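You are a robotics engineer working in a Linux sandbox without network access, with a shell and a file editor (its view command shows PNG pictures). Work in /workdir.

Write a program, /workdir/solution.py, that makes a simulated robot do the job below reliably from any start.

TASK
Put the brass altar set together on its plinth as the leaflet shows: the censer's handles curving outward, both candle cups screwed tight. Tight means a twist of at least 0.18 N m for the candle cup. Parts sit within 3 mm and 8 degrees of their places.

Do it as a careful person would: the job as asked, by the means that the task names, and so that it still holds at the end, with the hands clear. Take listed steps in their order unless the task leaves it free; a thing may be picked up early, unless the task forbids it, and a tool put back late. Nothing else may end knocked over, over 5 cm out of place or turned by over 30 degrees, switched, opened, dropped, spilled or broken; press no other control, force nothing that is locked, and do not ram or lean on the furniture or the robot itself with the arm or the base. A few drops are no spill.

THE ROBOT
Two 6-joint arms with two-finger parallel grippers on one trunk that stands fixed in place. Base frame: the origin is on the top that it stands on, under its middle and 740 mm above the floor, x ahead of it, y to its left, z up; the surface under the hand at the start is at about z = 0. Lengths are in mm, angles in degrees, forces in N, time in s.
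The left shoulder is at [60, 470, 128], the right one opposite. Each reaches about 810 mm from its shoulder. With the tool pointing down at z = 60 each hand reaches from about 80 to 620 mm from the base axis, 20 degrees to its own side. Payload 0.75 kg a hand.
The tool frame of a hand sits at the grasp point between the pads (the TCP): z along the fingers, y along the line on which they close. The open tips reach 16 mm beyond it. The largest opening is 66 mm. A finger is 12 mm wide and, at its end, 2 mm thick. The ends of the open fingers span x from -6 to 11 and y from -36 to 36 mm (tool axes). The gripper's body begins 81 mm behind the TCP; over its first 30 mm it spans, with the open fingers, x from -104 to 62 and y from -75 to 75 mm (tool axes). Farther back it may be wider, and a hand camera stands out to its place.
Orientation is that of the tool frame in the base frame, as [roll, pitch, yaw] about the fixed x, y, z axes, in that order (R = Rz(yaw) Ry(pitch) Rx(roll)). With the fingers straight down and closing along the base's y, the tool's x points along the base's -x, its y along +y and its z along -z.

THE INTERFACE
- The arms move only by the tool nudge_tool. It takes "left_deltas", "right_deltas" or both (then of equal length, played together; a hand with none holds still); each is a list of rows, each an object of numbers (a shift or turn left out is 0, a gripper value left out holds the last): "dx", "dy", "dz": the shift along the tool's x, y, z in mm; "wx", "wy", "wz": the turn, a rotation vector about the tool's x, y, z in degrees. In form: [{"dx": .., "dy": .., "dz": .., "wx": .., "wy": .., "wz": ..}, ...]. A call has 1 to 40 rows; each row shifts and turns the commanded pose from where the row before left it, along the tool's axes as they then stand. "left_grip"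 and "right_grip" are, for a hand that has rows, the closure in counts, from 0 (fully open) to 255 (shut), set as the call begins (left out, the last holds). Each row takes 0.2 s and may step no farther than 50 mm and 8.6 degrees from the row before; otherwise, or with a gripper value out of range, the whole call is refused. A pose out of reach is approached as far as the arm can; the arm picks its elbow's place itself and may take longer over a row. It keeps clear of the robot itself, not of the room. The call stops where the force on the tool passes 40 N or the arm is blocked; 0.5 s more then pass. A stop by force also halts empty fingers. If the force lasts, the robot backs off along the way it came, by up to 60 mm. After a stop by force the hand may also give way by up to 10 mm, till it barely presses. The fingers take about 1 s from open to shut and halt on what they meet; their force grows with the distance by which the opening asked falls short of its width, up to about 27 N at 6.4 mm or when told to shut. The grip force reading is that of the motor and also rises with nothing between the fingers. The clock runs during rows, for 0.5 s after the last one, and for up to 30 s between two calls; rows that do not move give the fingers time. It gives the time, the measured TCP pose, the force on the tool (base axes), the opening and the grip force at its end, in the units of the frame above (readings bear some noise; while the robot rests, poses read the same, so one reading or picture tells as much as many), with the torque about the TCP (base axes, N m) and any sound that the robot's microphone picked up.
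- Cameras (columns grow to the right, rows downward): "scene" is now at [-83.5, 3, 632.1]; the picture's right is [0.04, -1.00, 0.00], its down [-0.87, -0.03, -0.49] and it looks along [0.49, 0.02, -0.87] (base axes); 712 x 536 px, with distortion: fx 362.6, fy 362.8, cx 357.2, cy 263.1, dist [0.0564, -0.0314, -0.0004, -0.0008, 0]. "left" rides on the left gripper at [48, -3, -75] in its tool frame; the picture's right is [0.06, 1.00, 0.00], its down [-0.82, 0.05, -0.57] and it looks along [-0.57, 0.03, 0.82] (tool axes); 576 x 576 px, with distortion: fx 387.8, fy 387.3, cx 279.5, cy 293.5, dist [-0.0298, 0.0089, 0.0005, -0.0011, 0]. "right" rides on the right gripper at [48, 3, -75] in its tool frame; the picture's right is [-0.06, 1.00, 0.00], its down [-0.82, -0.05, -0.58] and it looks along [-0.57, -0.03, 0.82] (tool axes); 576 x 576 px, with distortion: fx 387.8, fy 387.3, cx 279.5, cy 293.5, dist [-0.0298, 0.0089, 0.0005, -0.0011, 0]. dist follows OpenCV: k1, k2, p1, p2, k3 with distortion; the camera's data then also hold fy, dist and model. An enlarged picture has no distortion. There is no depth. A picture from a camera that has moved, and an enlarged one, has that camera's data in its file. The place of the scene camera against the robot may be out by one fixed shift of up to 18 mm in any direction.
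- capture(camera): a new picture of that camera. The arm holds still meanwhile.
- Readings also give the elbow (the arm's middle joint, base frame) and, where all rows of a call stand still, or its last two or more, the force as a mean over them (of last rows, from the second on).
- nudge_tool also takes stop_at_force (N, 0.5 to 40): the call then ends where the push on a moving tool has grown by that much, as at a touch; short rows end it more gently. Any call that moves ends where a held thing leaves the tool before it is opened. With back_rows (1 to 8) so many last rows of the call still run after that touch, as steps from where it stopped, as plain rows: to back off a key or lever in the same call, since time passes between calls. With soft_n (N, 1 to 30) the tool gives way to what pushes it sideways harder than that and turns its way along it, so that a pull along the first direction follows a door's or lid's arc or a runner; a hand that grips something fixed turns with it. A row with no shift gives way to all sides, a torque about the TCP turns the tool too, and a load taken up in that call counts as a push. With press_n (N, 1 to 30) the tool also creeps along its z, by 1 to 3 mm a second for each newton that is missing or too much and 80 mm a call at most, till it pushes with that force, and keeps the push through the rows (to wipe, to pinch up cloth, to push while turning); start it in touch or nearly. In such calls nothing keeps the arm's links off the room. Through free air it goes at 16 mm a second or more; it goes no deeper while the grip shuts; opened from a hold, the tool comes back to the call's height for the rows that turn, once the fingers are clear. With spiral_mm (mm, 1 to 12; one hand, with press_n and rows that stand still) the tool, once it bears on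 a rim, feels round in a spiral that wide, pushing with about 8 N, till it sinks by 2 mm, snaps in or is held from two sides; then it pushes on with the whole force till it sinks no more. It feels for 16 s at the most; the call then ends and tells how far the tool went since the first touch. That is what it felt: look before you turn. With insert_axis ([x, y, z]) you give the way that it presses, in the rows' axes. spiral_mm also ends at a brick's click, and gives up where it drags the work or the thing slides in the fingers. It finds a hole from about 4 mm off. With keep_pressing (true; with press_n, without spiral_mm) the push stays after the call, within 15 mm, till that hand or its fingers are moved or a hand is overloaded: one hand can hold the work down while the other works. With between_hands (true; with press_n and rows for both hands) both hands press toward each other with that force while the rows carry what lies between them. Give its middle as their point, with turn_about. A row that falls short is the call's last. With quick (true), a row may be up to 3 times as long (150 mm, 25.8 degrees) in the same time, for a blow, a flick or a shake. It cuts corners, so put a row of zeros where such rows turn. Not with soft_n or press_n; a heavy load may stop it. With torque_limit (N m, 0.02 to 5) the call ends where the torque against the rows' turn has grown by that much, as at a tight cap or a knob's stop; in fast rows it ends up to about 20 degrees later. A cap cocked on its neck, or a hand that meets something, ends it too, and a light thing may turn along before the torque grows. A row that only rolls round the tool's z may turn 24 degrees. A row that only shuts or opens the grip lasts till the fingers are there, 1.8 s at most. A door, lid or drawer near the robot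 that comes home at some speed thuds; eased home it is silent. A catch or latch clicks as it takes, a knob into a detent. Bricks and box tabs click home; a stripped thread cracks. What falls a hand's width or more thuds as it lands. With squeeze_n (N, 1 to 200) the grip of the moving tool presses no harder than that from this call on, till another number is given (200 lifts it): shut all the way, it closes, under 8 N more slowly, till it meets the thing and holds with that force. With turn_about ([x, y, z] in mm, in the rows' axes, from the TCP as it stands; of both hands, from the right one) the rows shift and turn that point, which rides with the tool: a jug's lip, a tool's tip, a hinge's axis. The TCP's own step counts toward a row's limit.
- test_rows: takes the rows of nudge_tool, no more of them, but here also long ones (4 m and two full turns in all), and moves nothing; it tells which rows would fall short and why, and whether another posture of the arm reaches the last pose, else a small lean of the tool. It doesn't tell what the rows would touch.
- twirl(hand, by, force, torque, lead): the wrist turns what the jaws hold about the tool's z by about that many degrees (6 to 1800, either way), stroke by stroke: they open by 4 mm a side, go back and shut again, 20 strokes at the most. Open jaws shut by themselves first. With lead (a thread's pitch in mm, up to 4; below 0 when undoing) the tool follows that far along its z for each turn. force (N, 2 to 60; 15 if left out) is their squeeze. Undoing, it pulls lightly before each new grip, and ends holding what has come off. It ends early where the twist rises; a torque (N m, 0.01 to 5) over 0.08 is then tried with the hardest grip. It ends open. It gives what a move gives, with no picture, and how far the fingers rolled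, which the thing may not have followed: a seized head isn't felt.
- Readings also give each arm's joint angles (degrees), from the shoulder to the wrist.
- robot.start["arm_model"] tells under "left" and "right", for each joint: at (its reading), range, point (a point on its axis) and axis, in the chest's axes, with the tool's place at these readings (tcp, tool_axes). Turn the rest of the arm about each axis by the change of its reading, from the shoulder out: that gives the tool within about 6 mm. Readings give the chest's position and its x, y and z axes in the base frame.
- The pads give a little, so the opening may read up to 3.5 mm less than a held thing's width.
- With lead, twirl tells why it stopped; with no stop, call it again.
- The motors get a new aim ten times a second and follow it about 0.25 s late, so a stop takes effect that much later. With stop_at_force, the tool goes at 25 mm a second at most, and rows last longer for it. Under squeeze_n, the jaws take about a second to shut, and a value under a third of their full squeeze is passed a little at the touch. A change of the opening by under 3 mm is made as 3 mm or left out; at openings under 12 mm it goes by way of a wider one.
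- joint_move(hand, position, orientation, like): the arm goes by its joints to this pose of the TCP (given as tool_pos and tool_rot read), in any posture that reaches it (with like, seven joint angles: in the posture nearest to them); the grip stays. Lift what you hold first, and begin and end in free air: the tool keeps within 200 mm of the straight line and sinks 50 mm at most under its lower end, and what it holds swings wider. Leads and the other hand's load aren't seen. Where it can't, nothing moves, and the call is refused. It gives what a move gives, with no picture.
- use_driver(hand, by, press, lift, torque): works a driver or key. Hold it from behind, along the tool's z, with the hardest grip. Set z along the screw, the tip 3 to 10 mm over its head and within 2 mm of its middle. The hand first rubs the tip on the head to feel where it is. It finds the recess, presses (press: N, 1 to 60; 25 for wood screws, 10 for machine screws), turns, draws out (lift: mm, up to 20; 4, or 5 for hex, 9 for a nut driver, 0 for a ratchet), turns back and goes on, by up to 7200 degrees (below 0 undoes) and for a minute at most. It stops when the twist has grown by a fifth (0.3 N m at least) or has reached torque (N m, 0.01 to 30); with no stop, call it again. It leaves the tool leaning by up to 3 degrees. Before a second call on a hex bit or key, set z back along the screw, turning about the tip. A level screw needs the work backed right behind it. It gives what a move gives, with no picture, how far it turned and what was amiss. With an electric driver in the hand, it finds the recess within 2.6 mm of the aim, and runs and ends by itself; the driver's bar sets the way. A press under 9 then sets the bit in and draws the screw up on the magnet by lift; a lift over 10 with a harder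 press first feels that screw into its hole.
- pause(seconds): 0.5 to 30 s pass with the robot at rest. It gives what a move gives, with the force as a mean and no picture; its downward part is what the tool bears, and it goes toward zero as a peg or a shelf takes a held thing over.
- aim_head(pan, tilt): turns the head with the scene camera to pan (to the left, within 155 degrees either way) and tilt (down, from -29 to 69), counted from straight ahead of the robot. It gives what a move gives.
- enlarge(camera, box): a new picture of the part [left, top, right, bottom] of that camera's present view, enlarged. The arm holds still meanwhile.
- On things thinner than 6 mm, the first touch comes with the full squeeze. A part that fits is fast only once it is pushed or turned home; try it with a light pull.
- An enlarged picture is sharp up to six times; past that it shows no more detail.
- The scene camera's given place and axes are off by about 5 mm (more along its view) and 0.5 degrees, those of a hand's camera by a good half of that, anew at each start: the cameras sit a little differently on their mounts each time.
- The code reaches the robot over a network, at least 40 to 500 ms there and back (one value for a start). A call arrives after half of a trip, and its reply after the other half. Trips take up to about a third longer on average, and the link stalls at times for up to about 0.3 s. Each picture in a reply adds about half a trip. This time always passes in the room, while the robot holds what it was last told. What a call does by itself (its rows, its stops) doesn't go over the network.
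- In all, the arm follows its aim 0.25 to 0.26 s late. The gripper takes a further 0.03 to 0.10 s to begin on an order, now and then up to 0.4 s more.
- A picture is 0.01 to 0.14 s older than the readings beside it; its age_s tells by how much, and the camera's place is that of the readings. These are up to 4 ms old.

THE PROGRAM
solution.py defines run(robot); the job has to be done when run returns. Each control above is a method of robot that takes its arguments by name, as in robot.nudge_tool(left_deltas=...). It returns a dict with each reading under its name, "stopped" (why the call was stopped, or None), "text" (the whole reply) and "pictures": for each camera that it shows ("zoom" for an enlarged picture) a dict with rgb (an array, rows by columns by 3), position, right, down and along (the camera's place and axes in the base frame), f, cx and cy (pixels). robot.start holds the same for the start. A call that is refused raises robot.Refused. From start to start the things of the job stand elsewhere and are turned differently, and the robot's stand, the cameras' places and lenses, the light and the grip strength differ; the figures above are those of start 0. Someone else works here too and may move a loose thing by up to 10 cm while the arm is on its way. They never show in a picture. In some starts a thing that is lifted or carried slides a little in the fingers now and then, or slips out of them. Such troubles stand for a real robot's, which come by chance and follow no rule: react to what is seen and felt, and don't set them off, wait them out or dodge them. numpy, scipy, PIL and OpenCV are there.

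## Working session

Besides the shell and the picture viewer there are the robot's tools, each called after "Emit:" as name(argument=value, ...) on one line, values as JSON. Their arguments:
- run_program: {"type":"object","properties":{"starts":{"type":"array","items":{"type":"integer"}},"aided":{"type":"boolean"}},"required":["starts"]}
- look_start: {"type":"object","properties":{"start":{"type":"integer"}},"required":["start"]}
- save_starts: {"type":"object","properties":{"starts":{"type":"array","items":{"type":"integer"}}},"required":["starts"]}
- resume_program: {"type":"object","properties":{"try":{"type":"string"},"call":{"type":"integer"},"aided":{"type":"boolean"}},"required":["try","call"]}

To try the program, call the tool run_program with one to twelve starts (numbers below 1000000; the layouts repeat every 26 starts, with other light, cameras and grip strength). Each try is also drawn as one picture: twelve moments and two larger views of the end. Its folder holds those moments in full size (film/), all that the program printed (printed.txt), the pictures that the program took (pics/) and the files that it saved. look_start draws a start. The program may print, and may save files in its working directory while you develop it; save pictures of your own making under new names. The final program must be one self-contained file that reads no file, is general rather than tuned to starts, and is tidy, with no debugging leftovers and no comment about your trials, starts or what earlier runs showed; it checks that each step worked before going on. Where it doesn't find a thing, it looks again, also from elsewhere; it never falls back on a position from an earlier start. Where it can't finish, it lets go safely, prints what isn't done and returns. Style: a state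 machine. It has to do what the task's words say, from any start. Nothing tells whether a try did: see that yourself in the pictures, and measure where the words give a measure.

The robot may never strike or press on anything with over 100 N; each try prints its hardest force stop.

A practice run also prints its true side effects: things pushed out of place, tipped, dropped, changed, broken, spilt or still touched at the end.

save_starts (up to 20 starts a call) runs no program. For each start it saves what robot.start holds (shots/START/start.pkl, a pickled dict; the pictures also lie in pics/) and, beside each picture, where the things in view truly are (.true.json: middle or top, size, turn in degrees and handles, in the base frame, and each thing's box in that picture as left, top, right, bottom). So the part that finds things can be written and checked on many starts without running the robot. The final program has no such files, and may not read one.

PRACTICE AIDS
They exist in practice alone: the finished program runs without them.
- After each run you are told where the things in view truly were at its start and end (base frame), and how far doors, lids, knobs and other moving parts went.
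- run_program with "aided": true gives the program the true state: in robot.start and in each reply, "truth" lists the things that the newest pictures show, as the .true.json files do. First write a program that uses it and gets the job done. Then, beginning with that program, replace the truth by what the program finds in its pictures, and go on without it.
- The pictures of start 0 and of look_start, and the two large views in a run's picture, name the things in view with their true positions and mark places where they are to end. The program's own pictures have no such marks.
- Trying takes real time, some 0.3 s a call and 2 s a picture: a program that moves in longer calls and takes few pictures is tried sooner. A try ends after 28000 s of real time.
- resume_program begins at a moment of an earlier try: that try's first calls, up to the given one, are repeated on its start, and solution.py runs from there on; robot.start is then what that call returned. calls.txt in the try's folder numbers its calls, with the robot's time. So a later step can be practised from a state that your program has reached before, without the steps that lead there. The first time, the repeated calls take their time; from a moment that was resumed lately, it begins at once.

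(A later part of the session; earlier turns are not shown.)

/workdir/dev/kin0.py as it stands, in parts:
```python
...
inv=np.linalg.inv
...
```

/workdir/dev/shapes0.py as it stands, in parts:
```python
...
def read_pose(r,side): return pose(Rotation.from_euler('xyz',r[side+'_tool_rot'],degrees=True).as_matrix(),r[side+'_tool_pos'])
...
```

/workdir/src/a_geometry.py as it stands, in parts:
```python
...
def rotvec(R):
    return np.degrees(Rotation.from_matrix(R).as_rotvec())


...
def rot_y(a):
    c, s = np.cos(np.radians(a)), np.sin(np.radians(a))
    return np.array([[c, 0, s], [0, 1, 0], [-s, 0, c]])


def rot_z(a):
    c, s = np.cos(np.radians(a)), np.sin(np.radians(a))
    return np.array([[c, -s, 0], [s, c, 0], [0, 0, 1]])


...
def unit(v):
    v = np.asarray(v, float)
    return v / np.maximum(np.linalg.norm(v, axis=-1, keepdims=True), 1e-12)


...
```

View /workdir/start0/pics/000_scene.png

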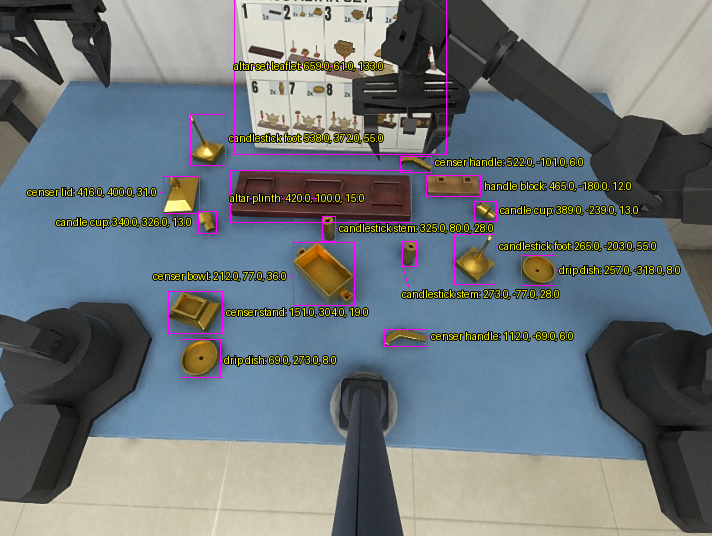

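```bash
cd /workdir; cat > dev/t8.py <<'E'
from ba import *
import kin0
np.set_printoptions(precision=2,suppress=True,linewidth=160)
Pp,res,BT,sf=pickle.load(open('ba3.pkl','rb'))
def chain(q,sh):
    a,s,e,r,p,t=q
    R1=rot_z(a);R2=R1@rot_y(s);R3=R1@rot_y(s+e);R4=R3@rot_z(r);R5=R4@rot_y(p);R6=R5@rot_z(t)
    el=sh+R2@[60,0,300]; w=el+R3@[0,0,300]; tcp=w+R6[:,2]*199.8
    axes=[UP,R1[:,1],R1[:,1],R3[:,2],R4[:,1],R6[:,2]]; pts=[sh,sh,el,w,w,w]
    J=np.array([np.r_[np.radians(np.cross(ax,tcp-pt)),ax] for ax,pt in zip(axes,pts)]).T
    return J,axes,pts,el,w,R6
for side in('left','right'):
    sg=-1 if side=='left' else 1; sh=np.array([60,-470*sg,128.])
    rows=[]
    for tag,sd,r,T,ag,H in res:
        if sd!=side or ag<0.7 or (tag[0] in 'hr' and len(tag)==2 and len(rows)%5): continue
        R=read_pose(r,side); qq=np.array(r[side+'_joint angles'])[[0,1,3,4,5,6]]*[sg,1,1,sg,1,sg]
        J,axes,pts,el,w,R6=chain(qq,sh)
        e=np.r_[T[:3,3]-R[:3,3],rotvec(T[:3,:3]@R[:3,:3].T)]
        dq=np.linalg.solve(J,e)
        C=np.sqrt(np.diag(np.linalg.inv(H)))
        rows.append((tag,qq,e,dq,C))
    for tag,qq,e,dq,C in rows:
        if tag=='rand': print(side[0],qq.round(0),e.round(1),dq.round(2),C[:3].max().round(1))
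E
cd dev; python t8.py
```

```text
l [-62.  26.  64.  36.  88. 154.] [-0.6 -2.2  1.8 -0.9 -0.9  1.8] [-0.34  0.46 -0.92  0.45  0.65 -2.22] 0.3
l [-10. -21. 117.  -5.  75. 119.] [-0.2  3.4  2.3 -0.4  0.2  2.3] [ 0.81 -0.28 -0.2  -0.17  0.43 -1.52] 0.3
l [-30.  10.  90.  -0.  68.  82.] [ 2.2  2.2  2.9 -0.1  0.4  2.3] [ 0.34  0.23 -0.91  0.1   0.97 -1.98] 0.3
l [ -37.   -8.  102.   -9.   80. -127.] [-1.  -0.   2.5  0.   0.1  2.2] [-0.26 -0.37 -0.09  0.27  0.12 -2.54] 0.4
l [-66.   2.  98.  -0.  75. -15.] [-2.9  0.3 -0.2  0.1 -0.1  2.4] [-0.61 -0.23  0.31  0.47 -0.03 -3.08] 0.5
l [-44.  12.  78.  11.  79. 152.] [ 2.   1.4  2.6 -0.7  0.1  2.3] [ 0.39  0.13 -0.71 -0.23  0.52 -1.92] 0.4
l [ -52.   40.   40.   -2.  102. -144.] [-0.2 -1.8  0.8  0.3 -0.3  2.2] [-0.26  0.52 -1.12  0.33  0.57 -2.46] 0.2
l [ -44.  -11.  102.   -9.   83. -130.] [-1.4 -0.4  1.9  0.2  0.1  2.2] [-0.44 -0.24 -0.14  0.37  0.16 -2.73] 0.5
l [-65. -28. 135.  26.  61.  14.] [-2.2  1.9  1.1 -0.8 -0.2  2. ] [-0.65 -0.6   0.28  0.43  0.63 -2.79] 0.2
l [-53.  23.  64.  -3.  95. -83.] [-3.2 -0.4  1.9  0.  -0.7  2.2] [-0.53 -0.75  0.78  0.43 -0.55 -2.65] 0.3
l [-66. -54. 139.  21.  95.  -6.] [-2.9  3.2  0.9 -0.8 -0.6  2.2] [-1.45 -1.07  0.22  0.33  1.15 -3.41] 0.4
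l [-28. -16. 116.   6.  76.  16.] [-2.1  2.7  2.  -0.4 -0.4  2.3] [ 0.28 -0.85  0.4   0.    0.13 -1.98] 0.2
l [ -46.    8.   98.  -21.   37. -143.] [-1.6 -1.3  0.1 -0.6  0.5  1.7] [-0.53 -0.27  0.48  0.92 -0.95 -2.86] 0.3
l [-20.   1. 113. -48.  66. -74.] [-0.6  1.5  1.8  0.1  1.2  1.8] [ 0.21 -0.55  0.35 -0.11 -0.1  -2.  ] 0.3
l [-56.   0.  95.  -1.  85. -82.] [-2.8 -0.6  0.9  0.2 -0.4  2.2] [-0.65 -0.3   0.18  0.43 -0.03 -2.94] 0.2
l [-38.  -8. 109.   7.  63.  68.] [-1.1  3.1  3.1 -0.5  0.   2.3] [ 0.15 -0.64  0.11  0.24  0.49 -2.23] 0.2
l [-32. -17. 114.  15.  72. 146.] [ 0.3  1.5  2.6 -0.5 -0.3  2.2] [ 0.16 -0.16 -0.32  0.14  0.43 -2.1 ] 0.3
l [-26. -22. 127.   8.  67.  31.] [-1.7  2.6  2.  -0.4 -0.3  2.3] [ 0.3  -0.77  0.26  0.05  0.28 -2.04] 0.2
l [ -49.    8.   88.   20.   85. -173.] [ 0.8 -0.5  1.4 -0.2 -0.8  2.2] [-0.12  0.23 -0.5   0.32  0.44 -2.39] 0.5
l [-42.  13.  84.  -6.  67. 107.] [1.6 0.8 2.6 0.2 0.5 2.1] [ 0.05  0.26 -0.94  0.45  0.98 -2.29] 0.2
l [-50. -40. 143.  32.  55. 124.] [-1.2  1.4  2.1 -1.  -0.2  2. ] [-0.55 -0.39 -0.12  0.48  0.95 -2.64] 0.2
l [ -67.   18.   76.   21.   81. -149.] [-2.2 -1.8  1.6 -0.7 -0.6  2.1] [-0.55  0.13 -0.37  0.53  0.39 -2.7 ] 0.3
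l [ -7. -10. 110.  -1.  74.  70.] [-0.3  3.5  2.  -0.4  0.   2.3] [ 0.75 -0.25 -0.12 -0.23  0.33 -1.54] 0.2
l [-28.  -9. 102.   9.  79. 117.] [-0.3  2.1  3.4 -0.4 -0.5  2.2] [ 0.21 -0.45 -0.14  0.13  0.27 -1.95] 0.4
l [-51.   2. 101.  -1.  62. -12.] [-3.   0.8  1.1 -0.1  0.   2.4] [-0.59 -0.54  0.47  0.81  0.01 -3.33] 0.3
l [  2. -37. 136. -38.  74. -77.] [-1.7  1.9  2.5 -0.6  1.   1.9] [ 0.93 -0.67  0.03 -0.26  0.78 -1.74] 0.3
l [ -6. -59. 147.   2.  54.  98.] [-1.3  3.5  1.9 -1.4  0.1  1.9] [ 2.54 -0.42 -0.26 -1.86  0.62  0.82] 0.4
l [-39.  24.  68.  -0.  89.  61.] [ 0.2  0.9  0.9  0.2 -0.1  2.3] [ 0.01 -0.09 -0.03  0.21  0.13 -2.29] 0.2
l [-38. -34. 134.   3.  83. -16.] [-2.7  2.3  1.1  0.  -0.5  2.3] [-0.18 -0.97  0.37  0.18  0.42 -2.51] 0.3
l [  3. -29. 123.  -2.  83.  62.] [-1.4  4.2  2.  -0.4 -0.1  2.2] [ 1.52 -0.36 -0.11 -0.4   0.38 -0.68] 0.3
l [-51. -27. 126.   4.  76.  22.] [-2.4  2.2  1.1 -0.2 -0.1  2.3] [-0.31 -0.73  0.32  0.23  0.39 -2.61] 0.2
l [-45. -38. 137.   1.  67.   3.] [-2.5  2.4  1.1 -0.3  0.1  2.2] [-0.26 -0.91  0.29  0.26  0.51 -2.52] 0.2
l [-45.   5.  91.   7.  61. 150.] [ 0.4 -1.6  2.4 -0.3  0.1  2.1] [-0.41  0.29 -0.82  0.77  0.71 -2.76] 0.4
l [-42. -31. 129.   1.  77. -22.] [-2.6  1.9  1.3 -0.2 -0.2  2.3] [-0.26 -0.89  0.35  0.19  0.3  -2.54] 0.3
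r [ 30.   6. 102.  34.  73.  11.] [-3.7 -4.8 -8.6 -3.4 -2.9  3.5] [ 1.56 -0.19  0.32 -4.51 -0.45 -0.93] 0.2
r [  74.    7.   90.  -32.   60. -136.] [-0.6  5.8  5.6 -2.2 -4.9  2.7] [ 1.85  0.67 -0.55 -5.05  0.5  -0.62] 0.2
r [ 32.   0. 100.  -4.  83. -61.] [ 4.2 -5.3  1.7 -3.9 -2.1  3.2] [ 1.51  0.17 -0.32 -4.58  0.38 -0.88] 0.2
r [  51.   17.   76.   -6.   79. -149.] [ 4.9  0.4  1.2 -3.4 -3.5  2.5] [ 1.52  0.83 -1.18 -4.69  0.71 -0.84] 0.3
r [ 68.  -2. 113. -32.  76.  27.] [ 5.   3.4  5.8 -2.4 -3.7  3.8] [ 1.85  0.29  0.11 -4.66  0.24 -0.52] 0.3
r [55.  2. 98. -2. 84. 62.] [ 4.1 -1.7 -0.4 -2.9 -3.7  3.2] [ 1.97  0.29 -0.18 -4.75  0.1  -0.39] 0.3
r [ 27.  -7. 110.  -5.  73. -35.] [ 3.3 -5.8  1.3 -4.  -1.8  3.2] [ 1.37  0.04 -0.06 -4.4   0.19 -0.94] 0.2
r [ 48.  32.  54.  -0.  94. 165.] [ 3.5  1.3 -0.5 -3.4 -3.4  2.1] [ 1.69  1.17 -1.89 -4.84  1.01 -0.72] 0.3
r [ 36.  24.  73.   3.  82. -63.] [ 3.3 -2.2 -0.9 -4.  -2.5  2.9] [ 1.49  0.65 -1.02 -4.68  0.76 -0.86] 0.2
r [  31.  -43.  144.   14.   37. -137.] [ 0.4 -2.4 -1.8 -4.5 -2.9  2.8] [ 1.95  0.03 -0.13 -5.63 -0.04  0.26] 0.2
r [  12.   -8.  114.   29.   49. -161.] [-1.6 -1.5 -4.6 -4.8 -1.2  3.4] [ 1.44  0.25 -0.55 -4.98  0.28 -0.53] 0.2
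r [63. 27. 63. -6. 88. 87.] [ 1.6  1.6  0.5 -2.4 -4.1  2.5] [ 1.81  0.52 -0.61 -4.73  0.28 -0.69] 0.2
r [  67.    0.  100.  -16.   40. -161.] [-3.5  5.   1.  -2.6 -5.1  2.9] [ 2.14  0.49 -0.24 -6.03  0.2   0.33] 0.2
r [ 51.   0.  97.  -6.  70. -88.] [ 4.3 -1.4  1.2 -3.4 -3.5  3. ] [ 1.62  0.42 -0.47 -4.77  0.44 -0.81] 0.2
r [ 34. -23. 128.   0.  60.  -6.] [ 2.8 -5.5 -0.5 -3.9 -2.6  3.4] [ 1.62 -0.06  0.12 -4.65  0.04 -0.63] 0.6
r [ 48.   5.  84.   0.  64. 150.] [ 2.4  1.4  0.5 -3.5 -3.7  2.2] [ 1.73  0.63 -0.96 -4.83  0.49 -0.59] 0.5
r [ 13.   4.  95.   7.  79. -88.] [ 1.7 -6.4 -1.1 -4.4 -0.9  3.1] [ 1.29  0.3  -0.55 -4.5   0.44 -1.03] 0.3
r [ 65.   6.  97. -32.  64. -28.] [ 1.8  4.2  5.7 -2.9 -4.1  3.3] [ 1.75  0.4  -0.19 -4.83  0.44 -0.74] 0.2
r [ 59.   1. 109. -49.  59. -67.] [ 2.2  7.2  8.8 -3.5 -3.4  3.7] [ 1.62  0.38 -0.35 -4.51  0.56 -1.24] 0.5
r [ 51.  18.  70.  -4.  76. -93.] [ 4.   0.6  0.6 -3.6 -3.4  2.3] [ 1.45  1.06 -1.65 -4.6   1.22 -1.1 ] 0.3
r [  58.    3.  104.  -32.   51. -113.] [ 1.7  5.   5.2 -3.4 -3.8  3.4] [ 1.67  0.52 -0.49 -4.83  0.61 -0.81] 0.2
r [ 46.   3.  98.  13.  72. 139.] [ 2.8 -2.3 -3.6 -3.2 -3.4  3.1] [ 1.62  0.45 -0.53 -4.63  0.16 -0.59] 0.2
r [  46.   11.   89.   -4.   82. -133.] [ 5.5 -2.3  0.5 -3.5 -2.9  3.2] [ 1.48  0.62 -0.75 -4.63  0.56 -0.86] 0.3
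r [ 58.  19.  74.  -7.  51. 160.] [-2.7  3.2  0.6 -2.8 -4.7  2.5] [ 1.81  0.03  0.24 -5.25 -0.47 -0.4 ] 0.3
r [ 33.  17.  76.  -5.  91. -72.] [ 4.3 -2.9  1.8 -4.1 -2.2  2.7] [ 1.53  0.54 -0.86 -4.7   0.65 -1.  ] 0.2
r [ 73. -31. 130.  -3.  62.  77.] [ 4.6 -0.5 -1.3 -1.9 -4.7  3.1] [ 2.53  0.43  0.03 -5.19 -0.02  0.28] 0.4
r [   7.  -14.  114.   13.   72. -128.] [ 0.1 -7.6 -2.5 -4.5 -0.7  3.1] [ 1.27  0.19 -0.37 -4.53  0.31 -0.99] 0.4
r [ 53. -15. 119.  16.  49.  78.] [-0.9 -1.1 -4.5 -3.  -4.2  3.3] [ 2.2   0.18  0.03 -5.43 -0.33  0.17] 0.2
```

```bash
cd /workdir; cat > dev/t9.py <<'E'
from ba import *
np.set_printoptions(precision=2,suppress=True,linewidth=180)
Pp,res,BT,sf=pickle.load(open('ba3.pkl','rb'))
def chain(q,sh):
    a,s,e,r,p,t=q
    R1=rot_z(a);R2=R1@rot_y(s);R3=R1@rot_y(s+e);R4=R3@rot_z(r);R5=R4@rot_y(p);R6=R5@rot_z(t)
    el=sh+R2@[60,0,300]; w=el+R3@[0,0,300]; tcp=w+R6[:,2]*199.8
    axes=[UP,R1[:,1],R1[:,1],R3[:,2],R4[:,1],R6[:,2]]; pts=[sh,sh,el,w,w,w]
    J=np.array([np.r_[np.radians(np.cross(ax,tcp-pt)),ax] for ax,pt in zip(axes,pts)]).T
    return J,axes,pts,el,w,[R1,R2,R3,R4,R5,R6],tcp
def feats(q,sh,which):
    J,axes,pts,el,w,Rs,tcp=chain(q,sh); F={}
    Z=np.zeros((3,3))
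    F['q']=J
    F['base']=np.r_[np.eye(3),Z]
    F['tilt']=np.array([np.r_[np.radians(np.cross(ax,tcp-sh)),ax] for ax in np.eye(3)[:2]]).T
    F['tool']=np.r_[Rs[5],Z]
    F['toolr']=np.r_[Z,Rs[5]][:,:2]
    F['len']=np.array([np.r_[unit(el-sh),0,0,0],np.r_[unit(w-el),0,0,0]]).T
    masses=[(0.8,(sh+el)/2,1),(0.9,(el+w)/2,2),(1.0,w+Rs[5]@[-15,0,70],5)]
    tau=np.array([sum(m*np.cross(c-pts[j],[0,0,-9.8])@axes[j]/1000 for m,c,k in masses if k>=j) for j in range(6)])
    F['grav']=(J*tau)[:,1:5]
    F['gain']=J*q/100
    F['sin']=np.c_[J*np.sin(np.radians(q)),J*np.cos(np.radians(q))]
    return np.hstack([F[k] for k in which]),sum([[k]*F[k].shape[1] for k in which],[])
for side in('left','right'):
    sg=-1 if side=='left' else 1; sh=np.array([60,-470*sg,128.])
    rows=[];n=0
    for tag,sd,r,T,ag,H in res:
        n+=1
        if sd!=side or ag<0.7 or (tag[0] in 'hr' and len(tag)==2 and n%8): continue
        R=read_pose(r,side); qq=np.array(r[side+'_joint angles'])[[0,1,3,4,5,6]]*[sg,1,1,sg,1,sg]
        e=np.r_[T[:3,3]-R[:3,3],rotvec(T[:3,:3]@R[:3,:3].T)]
        rows.append((tag,qq,e))
    print(side,len(rows))
    W=np.array([1,1,1,4,4,4.])
    for which in(['q'],['q','tool'],['q','tool','base'],['q','tool','base','grav'],['q','tool','base','grav','len'],['q','tool','base','grav','toolr'],['q','tool','base','grav','tilt'],['q','tool','base','grav','gain'],['q','tool','base','grav','sin'],['q','tool','base','grav','len','toolr','tilt','gain']):
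        A=np.vstack([feats(q,sh,which)[0]*W[:,None] for _,q,e in rows]); b=np.concatenate([e*W for _,q,e in rows])
        x=np.linalg.solve(A.T@A+np.eye(A.shape[1])*.02,A.T@b); r=(b-A@x).reshape(-1,6)/W
        print(which,np.sqrt((r**2).mean(0)),np.abs(r[:,:3]).max().round(1)); 
        if len(which) in(4,5) : print('   ',x)
E
cd dev; python t9.py
```

```text
left 68
['q'] [1.87 2.14 2.   0.24 0.47 0.15] 5.4
['q', 'tool'] [1.18 1.64 1.91 0.22 0.48 0.1 ] 4.7
['q', 'tool', 'base'] [1.13 1.49 1.92 0.23 0.47 0.12] 4.9
['q', 'tool', 'base', 'grav'] [1.11 1.36 1.82 0.21 0.46 0.12] 4.5
    [-0.02  0.24  1.33  0.03  0.37 -2.3   1.51  0.02 -3.05 -1.03  1.15 -2.64 -0.02 -0.43 -0.62  0.25]
['q', 'tool', 'base', 'grav', 'len'] [0.89 0.8  1.82 0.19 0.44 0.11] 4.2
    [-0.02 -0.4   1.24  0.02  0.29 -2.3   0.98 -0.09 -0.87 -2.87  2.62 -1.8   0.02 -0.27 -0.74  0.06  2.93  4.51]
['q', 'tool', 'base', 'grav', 'toolr'] [1.11 1.35 1.83 0.21 0.44 0.12] 4.5
    [-0.02  0.21  1.3   0.04  0.36 -2.31  1.58  0.02 -3.35 -1.04  1.15 -3.07 -0.02 -0.42 -0.78  0.06  0.08  0.1 ]
['q', 'tool', 'base', 'grav', 'tilt'] [1.1  1.33 1.7  0.15 0.44 0.12] 4.4
    [-0.    0.61  0.96 -0.08  0.21 -2.29  1.19 -0.07 -1.7  -0.62  1.34 -0.78 -0.01 -0.3   0.24  0.72 -0.17 -0.55]
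['q', 'tool', 'base', 'grav', 'gain'] [0.9  0.93 1.79 0.21 0.45 0.17] 4.3
    [ 0.16  0.76 -0.8   0.02  0.15 -2.31  1.09 -0.14 -1.97 -0.84  1.3  -2.72 -0.11 -0.22 -0.23  0.44  0.52  2.    0.95  0.23  0.66  0.09]
['q', 'tool', 'base', 'grav', 'sin'] [0.89 0.89 1.78 0.21 0.44 0.16] 4.3
    [ 0.05  0.83  0.04 -0.01  0.35 -2.28  1.12 -0.16 -2.15 -0.79  1.26 -3.07 -0.1  -0.29 -0.3   0.44  0.35  1.17  0.29  0.11  0.45  0.1   0.15 -0.18 -0.73  0.04 -0.35 -0.1 ]
['q', 'tool', 'base', 'grav', 'len', 'toolr', 'tilt', 'gain'] [0.88 0.79 1.53 0.15 0.38 0.11] 3.7
right 32
['q'] [1.16 1.06 0.95 0.22 0.19 0.15] 2.7
['q', 'tool'] [0.75 0.59 0.98 0.2  0.21 0.13] 2.5
['q', 'tool', 'base'] [0.82 0.61 0.86 0.16 0.16 0.09] 1.9
['q', 'tool', 'base', 'grav'] [0.76 0.65 0.81 0.15 0.15 0.09] 1.9
    [ 1.22  0.53 -1.23 -4.6  -0.   -1.16  1.39 -0.44 -3.01 -1.36  2.3  -1.37 -0.02  0.26 -0.27 -0.69]
['q', 'tool', 'base', 'grav', 'len'] [0.57 0.56 0.79 0.15 0.15 0.09] 1.7
    [ 1.25  0.12 -1.11 -4.6  -0.   -1.13  1.01 -0.33 -1.45 -2.68  0.75 -0.89  0.    0.3  -0.32 -0.6   1.32  2.71]
['q', 'tool', 'base', 'grav', 'toolr'] [0.75 0.64 0.82 0.14 0.14 0.1 ] 2.0
    [ 1.25  0.51 -1.24 -4.6  -0.03 -1.14  1.4  -0.42 -2.97 -1.27  2.17 -1.31 -0.02  0.27 -0.32 -0.66 -0.07  0.02]
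['q', 'tool', 'base', 'grav', 'tilt'] [0.65 0.46 0.43 0.13 0.14 0.06] 1.5
    [ 1.3   0.73  0.04 -4.29 -0.06 -1.1   1.37 -0.24 -2.31  0.28  1.45 -0.75 -0.01  0.    0.18 -0.41 -0.   -0.56]
['q', 'tool', 'base', 'grav', 'gain'] [0.6  0.59 0.8  0.15 0.15 0.09] 1.8
    [ 1.06 -0.27 -1.56 -4.59  0.04 -1.14  1.13 -0.32 -2.07 -1.07  2.23 -1.47  0.1   0.19 -0.31 -0.53  0.43 -0.78  0.54 -0.08  0.22  0.05]
['q', 'tool', 'base', 'grav', 'sin'] [0.58 0.56 0.78 0.15 0.15 0.09] 1.7
    [ 1.23  0.23 -1.74 -4.52  0.26 -1.13  1.11 -0.31 -2.   -1.08  2.24 -1.42  0.02  0.26 -0.33 -0.5   0.2   0.1   0.39 -0.05 -0.    0.07 -0.17 -0.06 -0.41 -0.08 -0.16  0.03]
['q', 'tool', 'base', 'grav', 'len', 'toolr', 'tilt', 'gain'] [0.43 0.37 0.3  0.1  0.12 0.06] 1.5
```

```bash
cd /workdir; cat >> dev/t9.py <<'E'
    which=['q','tool','base','grav','len','tilt']
    A=np.array([feats(q,sh,which)[0]*W[:,None] for _,q,e in rows]); b=np.array([e*W for _,q,e in rows]); w=np.ones(len(rows))
    for it in range(10):
        AA=(A*w[:,None,None]).reshape(-1,A.shape[2]); bb=(b*w[:,None]).ravel()
        x=np.linalg.solve(AA.T@AA+np.eye(A.shape[2])*.01,AA.T@bb); r=b-A@x; w=1/(1+(np.linalg.norm(r,axis=1)/1.5)**2)
    print(x)
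    for (tag,q,e),rr in zip(rows,r/W):
        if np.linalg.norm(rr[:3])>1.0 or tag!='rand': print(tag[:12].ljust(12),q.round(0),e.round(1),rr.round(1))
    print(np.median(np.abs(r/W),0))
E
cd dev; python t9.py | grep -v "^\['\|^    \["
```

```text
left 68
[-0.04  0.31  0.05 -0.04 -0.03 -2.33  1.   -0.13  0.7  -2.57  3.08 -0.04  0.02 -0.    0.03  0.01  2.48  2.68 -0.13 -0.53]
altar plinth [-47.  -2.  99.   0.  78.  -1.] [-4.3 -0.7  0.7  0.2 -0.7  2.4] [-2.5 -1.8 -0.7  0.2 -0.7  0.1]
altar plinth [-14.  -7. 110. -20.  70.  73.] [-1.2  3.   2.  -0.3  0.5  2.1] [-0.7  0.2  0.5 -0.1 -0.2 -0. ]
censer stand [-54.   8. 104.  -0. 100.  -1.] [-1.4  1.   0.6  1.1 -1.   1.9] [ 0.5 -0.2 -0.5  0.1  0.3 -0. ]
censer stand [ 23. -26. 153. -37.  71. 129.] [-1.2  3.6  0.6 -0.2  1.3  1.8] [ 0.1 -0.   0.4  0.1  0.1 -0.1]
censer stand [-128.  -23.  151.   37.   71. -128.] [-4.2  2.4 -0.5 -1.  -0.1  1.8] [-0.7  0.2  0.5  0.2  0.1 -0. ]
censer bowl  [-68.   9.  94.   0.  71.  -1.] [-2.2  0.7 -0.7  0.1 -0.1  2.3] [ 0.1  0.2 -0.6 -0.1  0.1  0.1]
censer bowl  [-36.  -1. 124. -46.  49.  95.] [-0.8  2.1 -0.4  0.4  1.3  1.8] [-0.1  0.2 -0.3  0.   0.2 -0. ]
censer lid   [  6.  27.  72.   0. 113.  -1.] [0.2 3.  1.7 1.  0.1 2. ] [-0.1  0.1  0.   0.   0.   0. ]
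censer lid   [  6. -11. 120.   1.  64.  -2.] [-0.7  2.4  1.5 -0.4  0.1  2.3] [ 0.4 -0.4  0.3  0.1  0.3  0. ]
censer lid   [ 53. -16. 143. -47.  55. 110.] [-2.1  2.7 -1.  -1.9  0.1  2.2] [-0.5 -1.5 -0.9 -0.1 -0.2  0.3]
censer lid   [-11. -12. 116.   7.  72. -56.] [-0.4  1.9  1.6 -0.5 -0.3  2.3] [ 0.5  0.3 -0.1 -0.1  0.1 -0. ]
candlestick  [-12.   6.  99.  -0. 108.  -2.] [-0.7  2.2  1.7  1.1 -0.3  2.1] [ 0.1  0.  -0.4 -0.   0.1  0.1]
candlestick  [-14. -34. 134.   2.  73.  -4.] [-2.1  2.4  1.2 -0.4 -0.2  2.3] [ 0.  -0.1 -0.2 -0.1 -0.   0.1]
candlestick  [ 64. -32. 149. -36.  78. 123.] [-2.   4.2  0.3 -1.5  0.7  1.8] [ 0.1 -0.1  0.1 -0.   0.1 -0.1]
candlestick  [ -85.  -26.  147.   37.   76. -123.] [-2.6  1.2  0.2 -1.1 -1.   1.7] [ 0.2 -0.1  0.1 -0.   0.1 -0.1]
candlestick  [-24.  29.  75.   0. 120.  -2.] [-0.2  1.6  1.9  1.4 -0.7  1.7] [-0.   0.2  0.2 -0.1  0.   0.1]
candlestick  [ 35. -24. 149. -42.  62. 116.] [-0.8  3.5  0.2 -1.2  1.   1.8] [ 0.7 -0.3 -0.2 -0.1  0.1 -0. ]
candlestick  [ -82.  -17.  147.   44.   63. -120.] [-2.2  1.3 -0.2 -1.2 -0.7  1.8] [ 0.3 -0.1 -0.1  0.   0.1  0. ]
drip dish    [-32.  -6. 123.   0.  95.  -2.] [-1.5  1.8  1.9  1.3 -0.6  2.1] [ 0.2 -0.3  0.5  0.2  0.3  0.1]
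drip dish    [-37. -52. 153.   2.  74.  -7.] [-3.   2.6  0.2 -0.3 -0.2  2.3] [-0.3 -0.2 -0.4 -0.1 -0.   0.1]
drip dish    [ 76. -33. 149. -23.  92. 147.] [-2.2  5.   0.7 -1.1  0.9  1.8] [ 0.1  0.4  0.6  0.   0.1 -0. ]
drip dish    [-132.  -26.  148.   25.   89. -144.] [-3.8  2.  -0.7 -1.3 -0.8  1.8] [ 0. -0.  0.  0.  0. -0.]
candle cup   [-88. -16. 107.  24. 116. -80.] [-4.1 -1.  -0.5 -0.3 -1.6  1.9] [ 0.5 -1.4 -1.6  0.2 -0.   0.1]
candle cup   [-99. -20. 124.  27. 108. -93.] [-3.4  0.9 -1.  -0.9 -1.6  1.7] [ 1.  -0.2 -1.5 -0.  -0.   0. ]
candle cup   [-117.  -13.  132.   15.  103. -117.] [-2.5  0.5 -2.7 -0.8 -1.8  1.8] [ 1.9 -1.  -2.   0.1 -0.   0.1]
h0           [-39.  13.  84.   0.  83.   0.] [-0.  -1.   5.6  0.2  0.6  2.4] [ 1.  -1.9  4.2  0.1  0.8  0.1]
h0           [-40.  13.  86.   0.  83.  -0.] [ 0.4 -1.   6.8  0.3  0.9  2.5] [ 1.5 -2.   5.4  0.1  1.1  0.2]
h1           [-40.  13.  86.   0.  82.   0.] [ 0.1 -0.9  6.7  0.2  1.   2.5] [ 1.2 -1.9  5.3  0.1  1.2  0.2]
h2           [-40.  13.  85.   0.  83.  -0.] [ 0.4 -1.1  6.7  0.2  1.   2.5] [ 1.5 -2.   5.3  0.1  1.2  0.2]
h2           [-40.  12.  85.   0.  83.  -0.] [ 0.4 -0.8  6.4  0.2  1.   2.4] [ 1.5 -1.7  4.9  0.1  1.2  0.1]
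r0           [-38.  12.  85.  -3.  83.   2.] [ 0.1 -1.1  6.5  0.5  0.7  2.4] [ 1.2 -2.1  5.   0.3  0.8  0.1]
r1           [-40.  14.  83.   0.  86.  -0.] [ 0.7 -0.9  6.6  0.2  1.   2.5] [ 1.8 -1.8  5.2  0.   1.2  0.2]
r1           [-40.  12.  86.   0.  82.  -0.] [ 0.5 -1.   6.9  0.1  1.   2.4] [ 1.7 -1.9  5.5  0.   1.2  0.2]
r2           [-40.  12.  85.   0.  83.  -3.] [ 0.8 -0.9  7.   0.1  1.2  2.5] [ 1.9 -1.8  5.5  0.   1.4  0.2]
rand         [-30.  10.  90.  -0.  68.  82.] [ 2.2  2.2  2.9 -0.1  0.4  2.3] [1.7 0.3 1.3 0.2 0.3 0. ]
rand         [-44.  12.  78.  11.  79. 152.] [ 2.   1.4  2.6 -0.7  0.1  2.3] [ 1.6  1.6  0.5 -0.2  0.3  0.1]
rand         [-53.  23.  64.  -3.  95. -83.] [-3.2 -0.4  1.9  0.  -0.7  2.2] [-1.5  0.8  0.9 -0.3 -0.4 -0.1]
rand         [ -46.    8.   98.  -21.   37. -143.] [-1.6 -1.3  0.1 -0.6  0.5  1.7] [-1.3 -0.5 -1.5 -0.1 -0.7 -0. ]
rand         [-38.  -8. 109.   7.  63.  68.] [-1.1  3.1  3.1 -0.5  0.   2.3] [-0.6  1.2  1.3  0.1 -0.   0.1]
rand         [-42.  13.  84.  -6.  67. 107.] [1.6 0.8 2.6 0.2 0.5 2.1] [ 1.2  0.1  1.3  0.4  0.1 -0.1]
rand         [ -67.   18.   76.   21.   81. -149.] [-2.2 -1.8  1.6 -0.7 -0.6  2.1] [-0.4  0.1  0.9 -0.1 -0.2 -0.1]
rand         [-28.  -9. 102.   9.  79. 117.] [-0.3  2.1  3.4 -0.4 -0.5  2.2] [-0.5  0.   1.   0.  -0.2 -0.1]
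rand         [-51.   2. 101.  -1.  62. -12.] [-3.   0.8  1.1 -0.1  0.   2.4] [-1.1  0.1  0.3  0.1 -0.2  0.2]
rand         [-45.   5.  91.   7.  61. 150.] [ 0.4 -1.6  2.4 -0.3  0.1  2.1] [ 0.1 -1.5  0.3  0.4 -0.1  0. ]
[0.3  0.22 0.37 0.08 0.1  0.06]
right 32
[ 1.35  0.23  0.2  -4.27 -0.09 -1.04  0.97  0.03 -0.17 -1.07 -0.48  0.13  0.01  0.04  0.12 -0.27  1.85  3.02 -0.08 -0.52]
censer handl [27. 31. 69. -0. 74.  0.] [ 1.9 -1.3 -0.7 -4.1 -2.1  3. ] [ 0.   0.1 -0.6  0.  -0.1 -0.1]
censer handl [ 46.  19.  94. -25.  54.  66.] [ 2.   4.1  3.3 -3.5 -2.9  3.9] [ 0.2 -0.  -0.   0.1 -0.1 -0.1]
handle block [36. 29. 68. -0. 95.  1.] [ 2.8 -2.5  0.4 -3.7 -2.3  2.8] [-0.3  0.1  0.1 -0.   0.1 -0.1]
handle block [   4.    4.  127.   51.   44. -103.] [-8.2 -0.4 -7.1 -3.8 -0.7  5. ] [ 0.2 -0.1  0.2 -0.1  0.1 -0. ]
rand         [  67.    0.  100.  -16.   40. -161.] [-3.5  5.   1.  -2.6 -5.1  2.9] [-1.2 -0.2 -0.3  0.  -0.4 -0. ]
rand         [ 58.  19.  74.  -7.  51. 160.] [-2.7  3.2  0.6 -2.8 -4.7  2.5] [-1.4 -1.8  0.5  0.4 -0.4  0. ]
[0.21 0.14 0.18 0.1  0.07 0.05]
```

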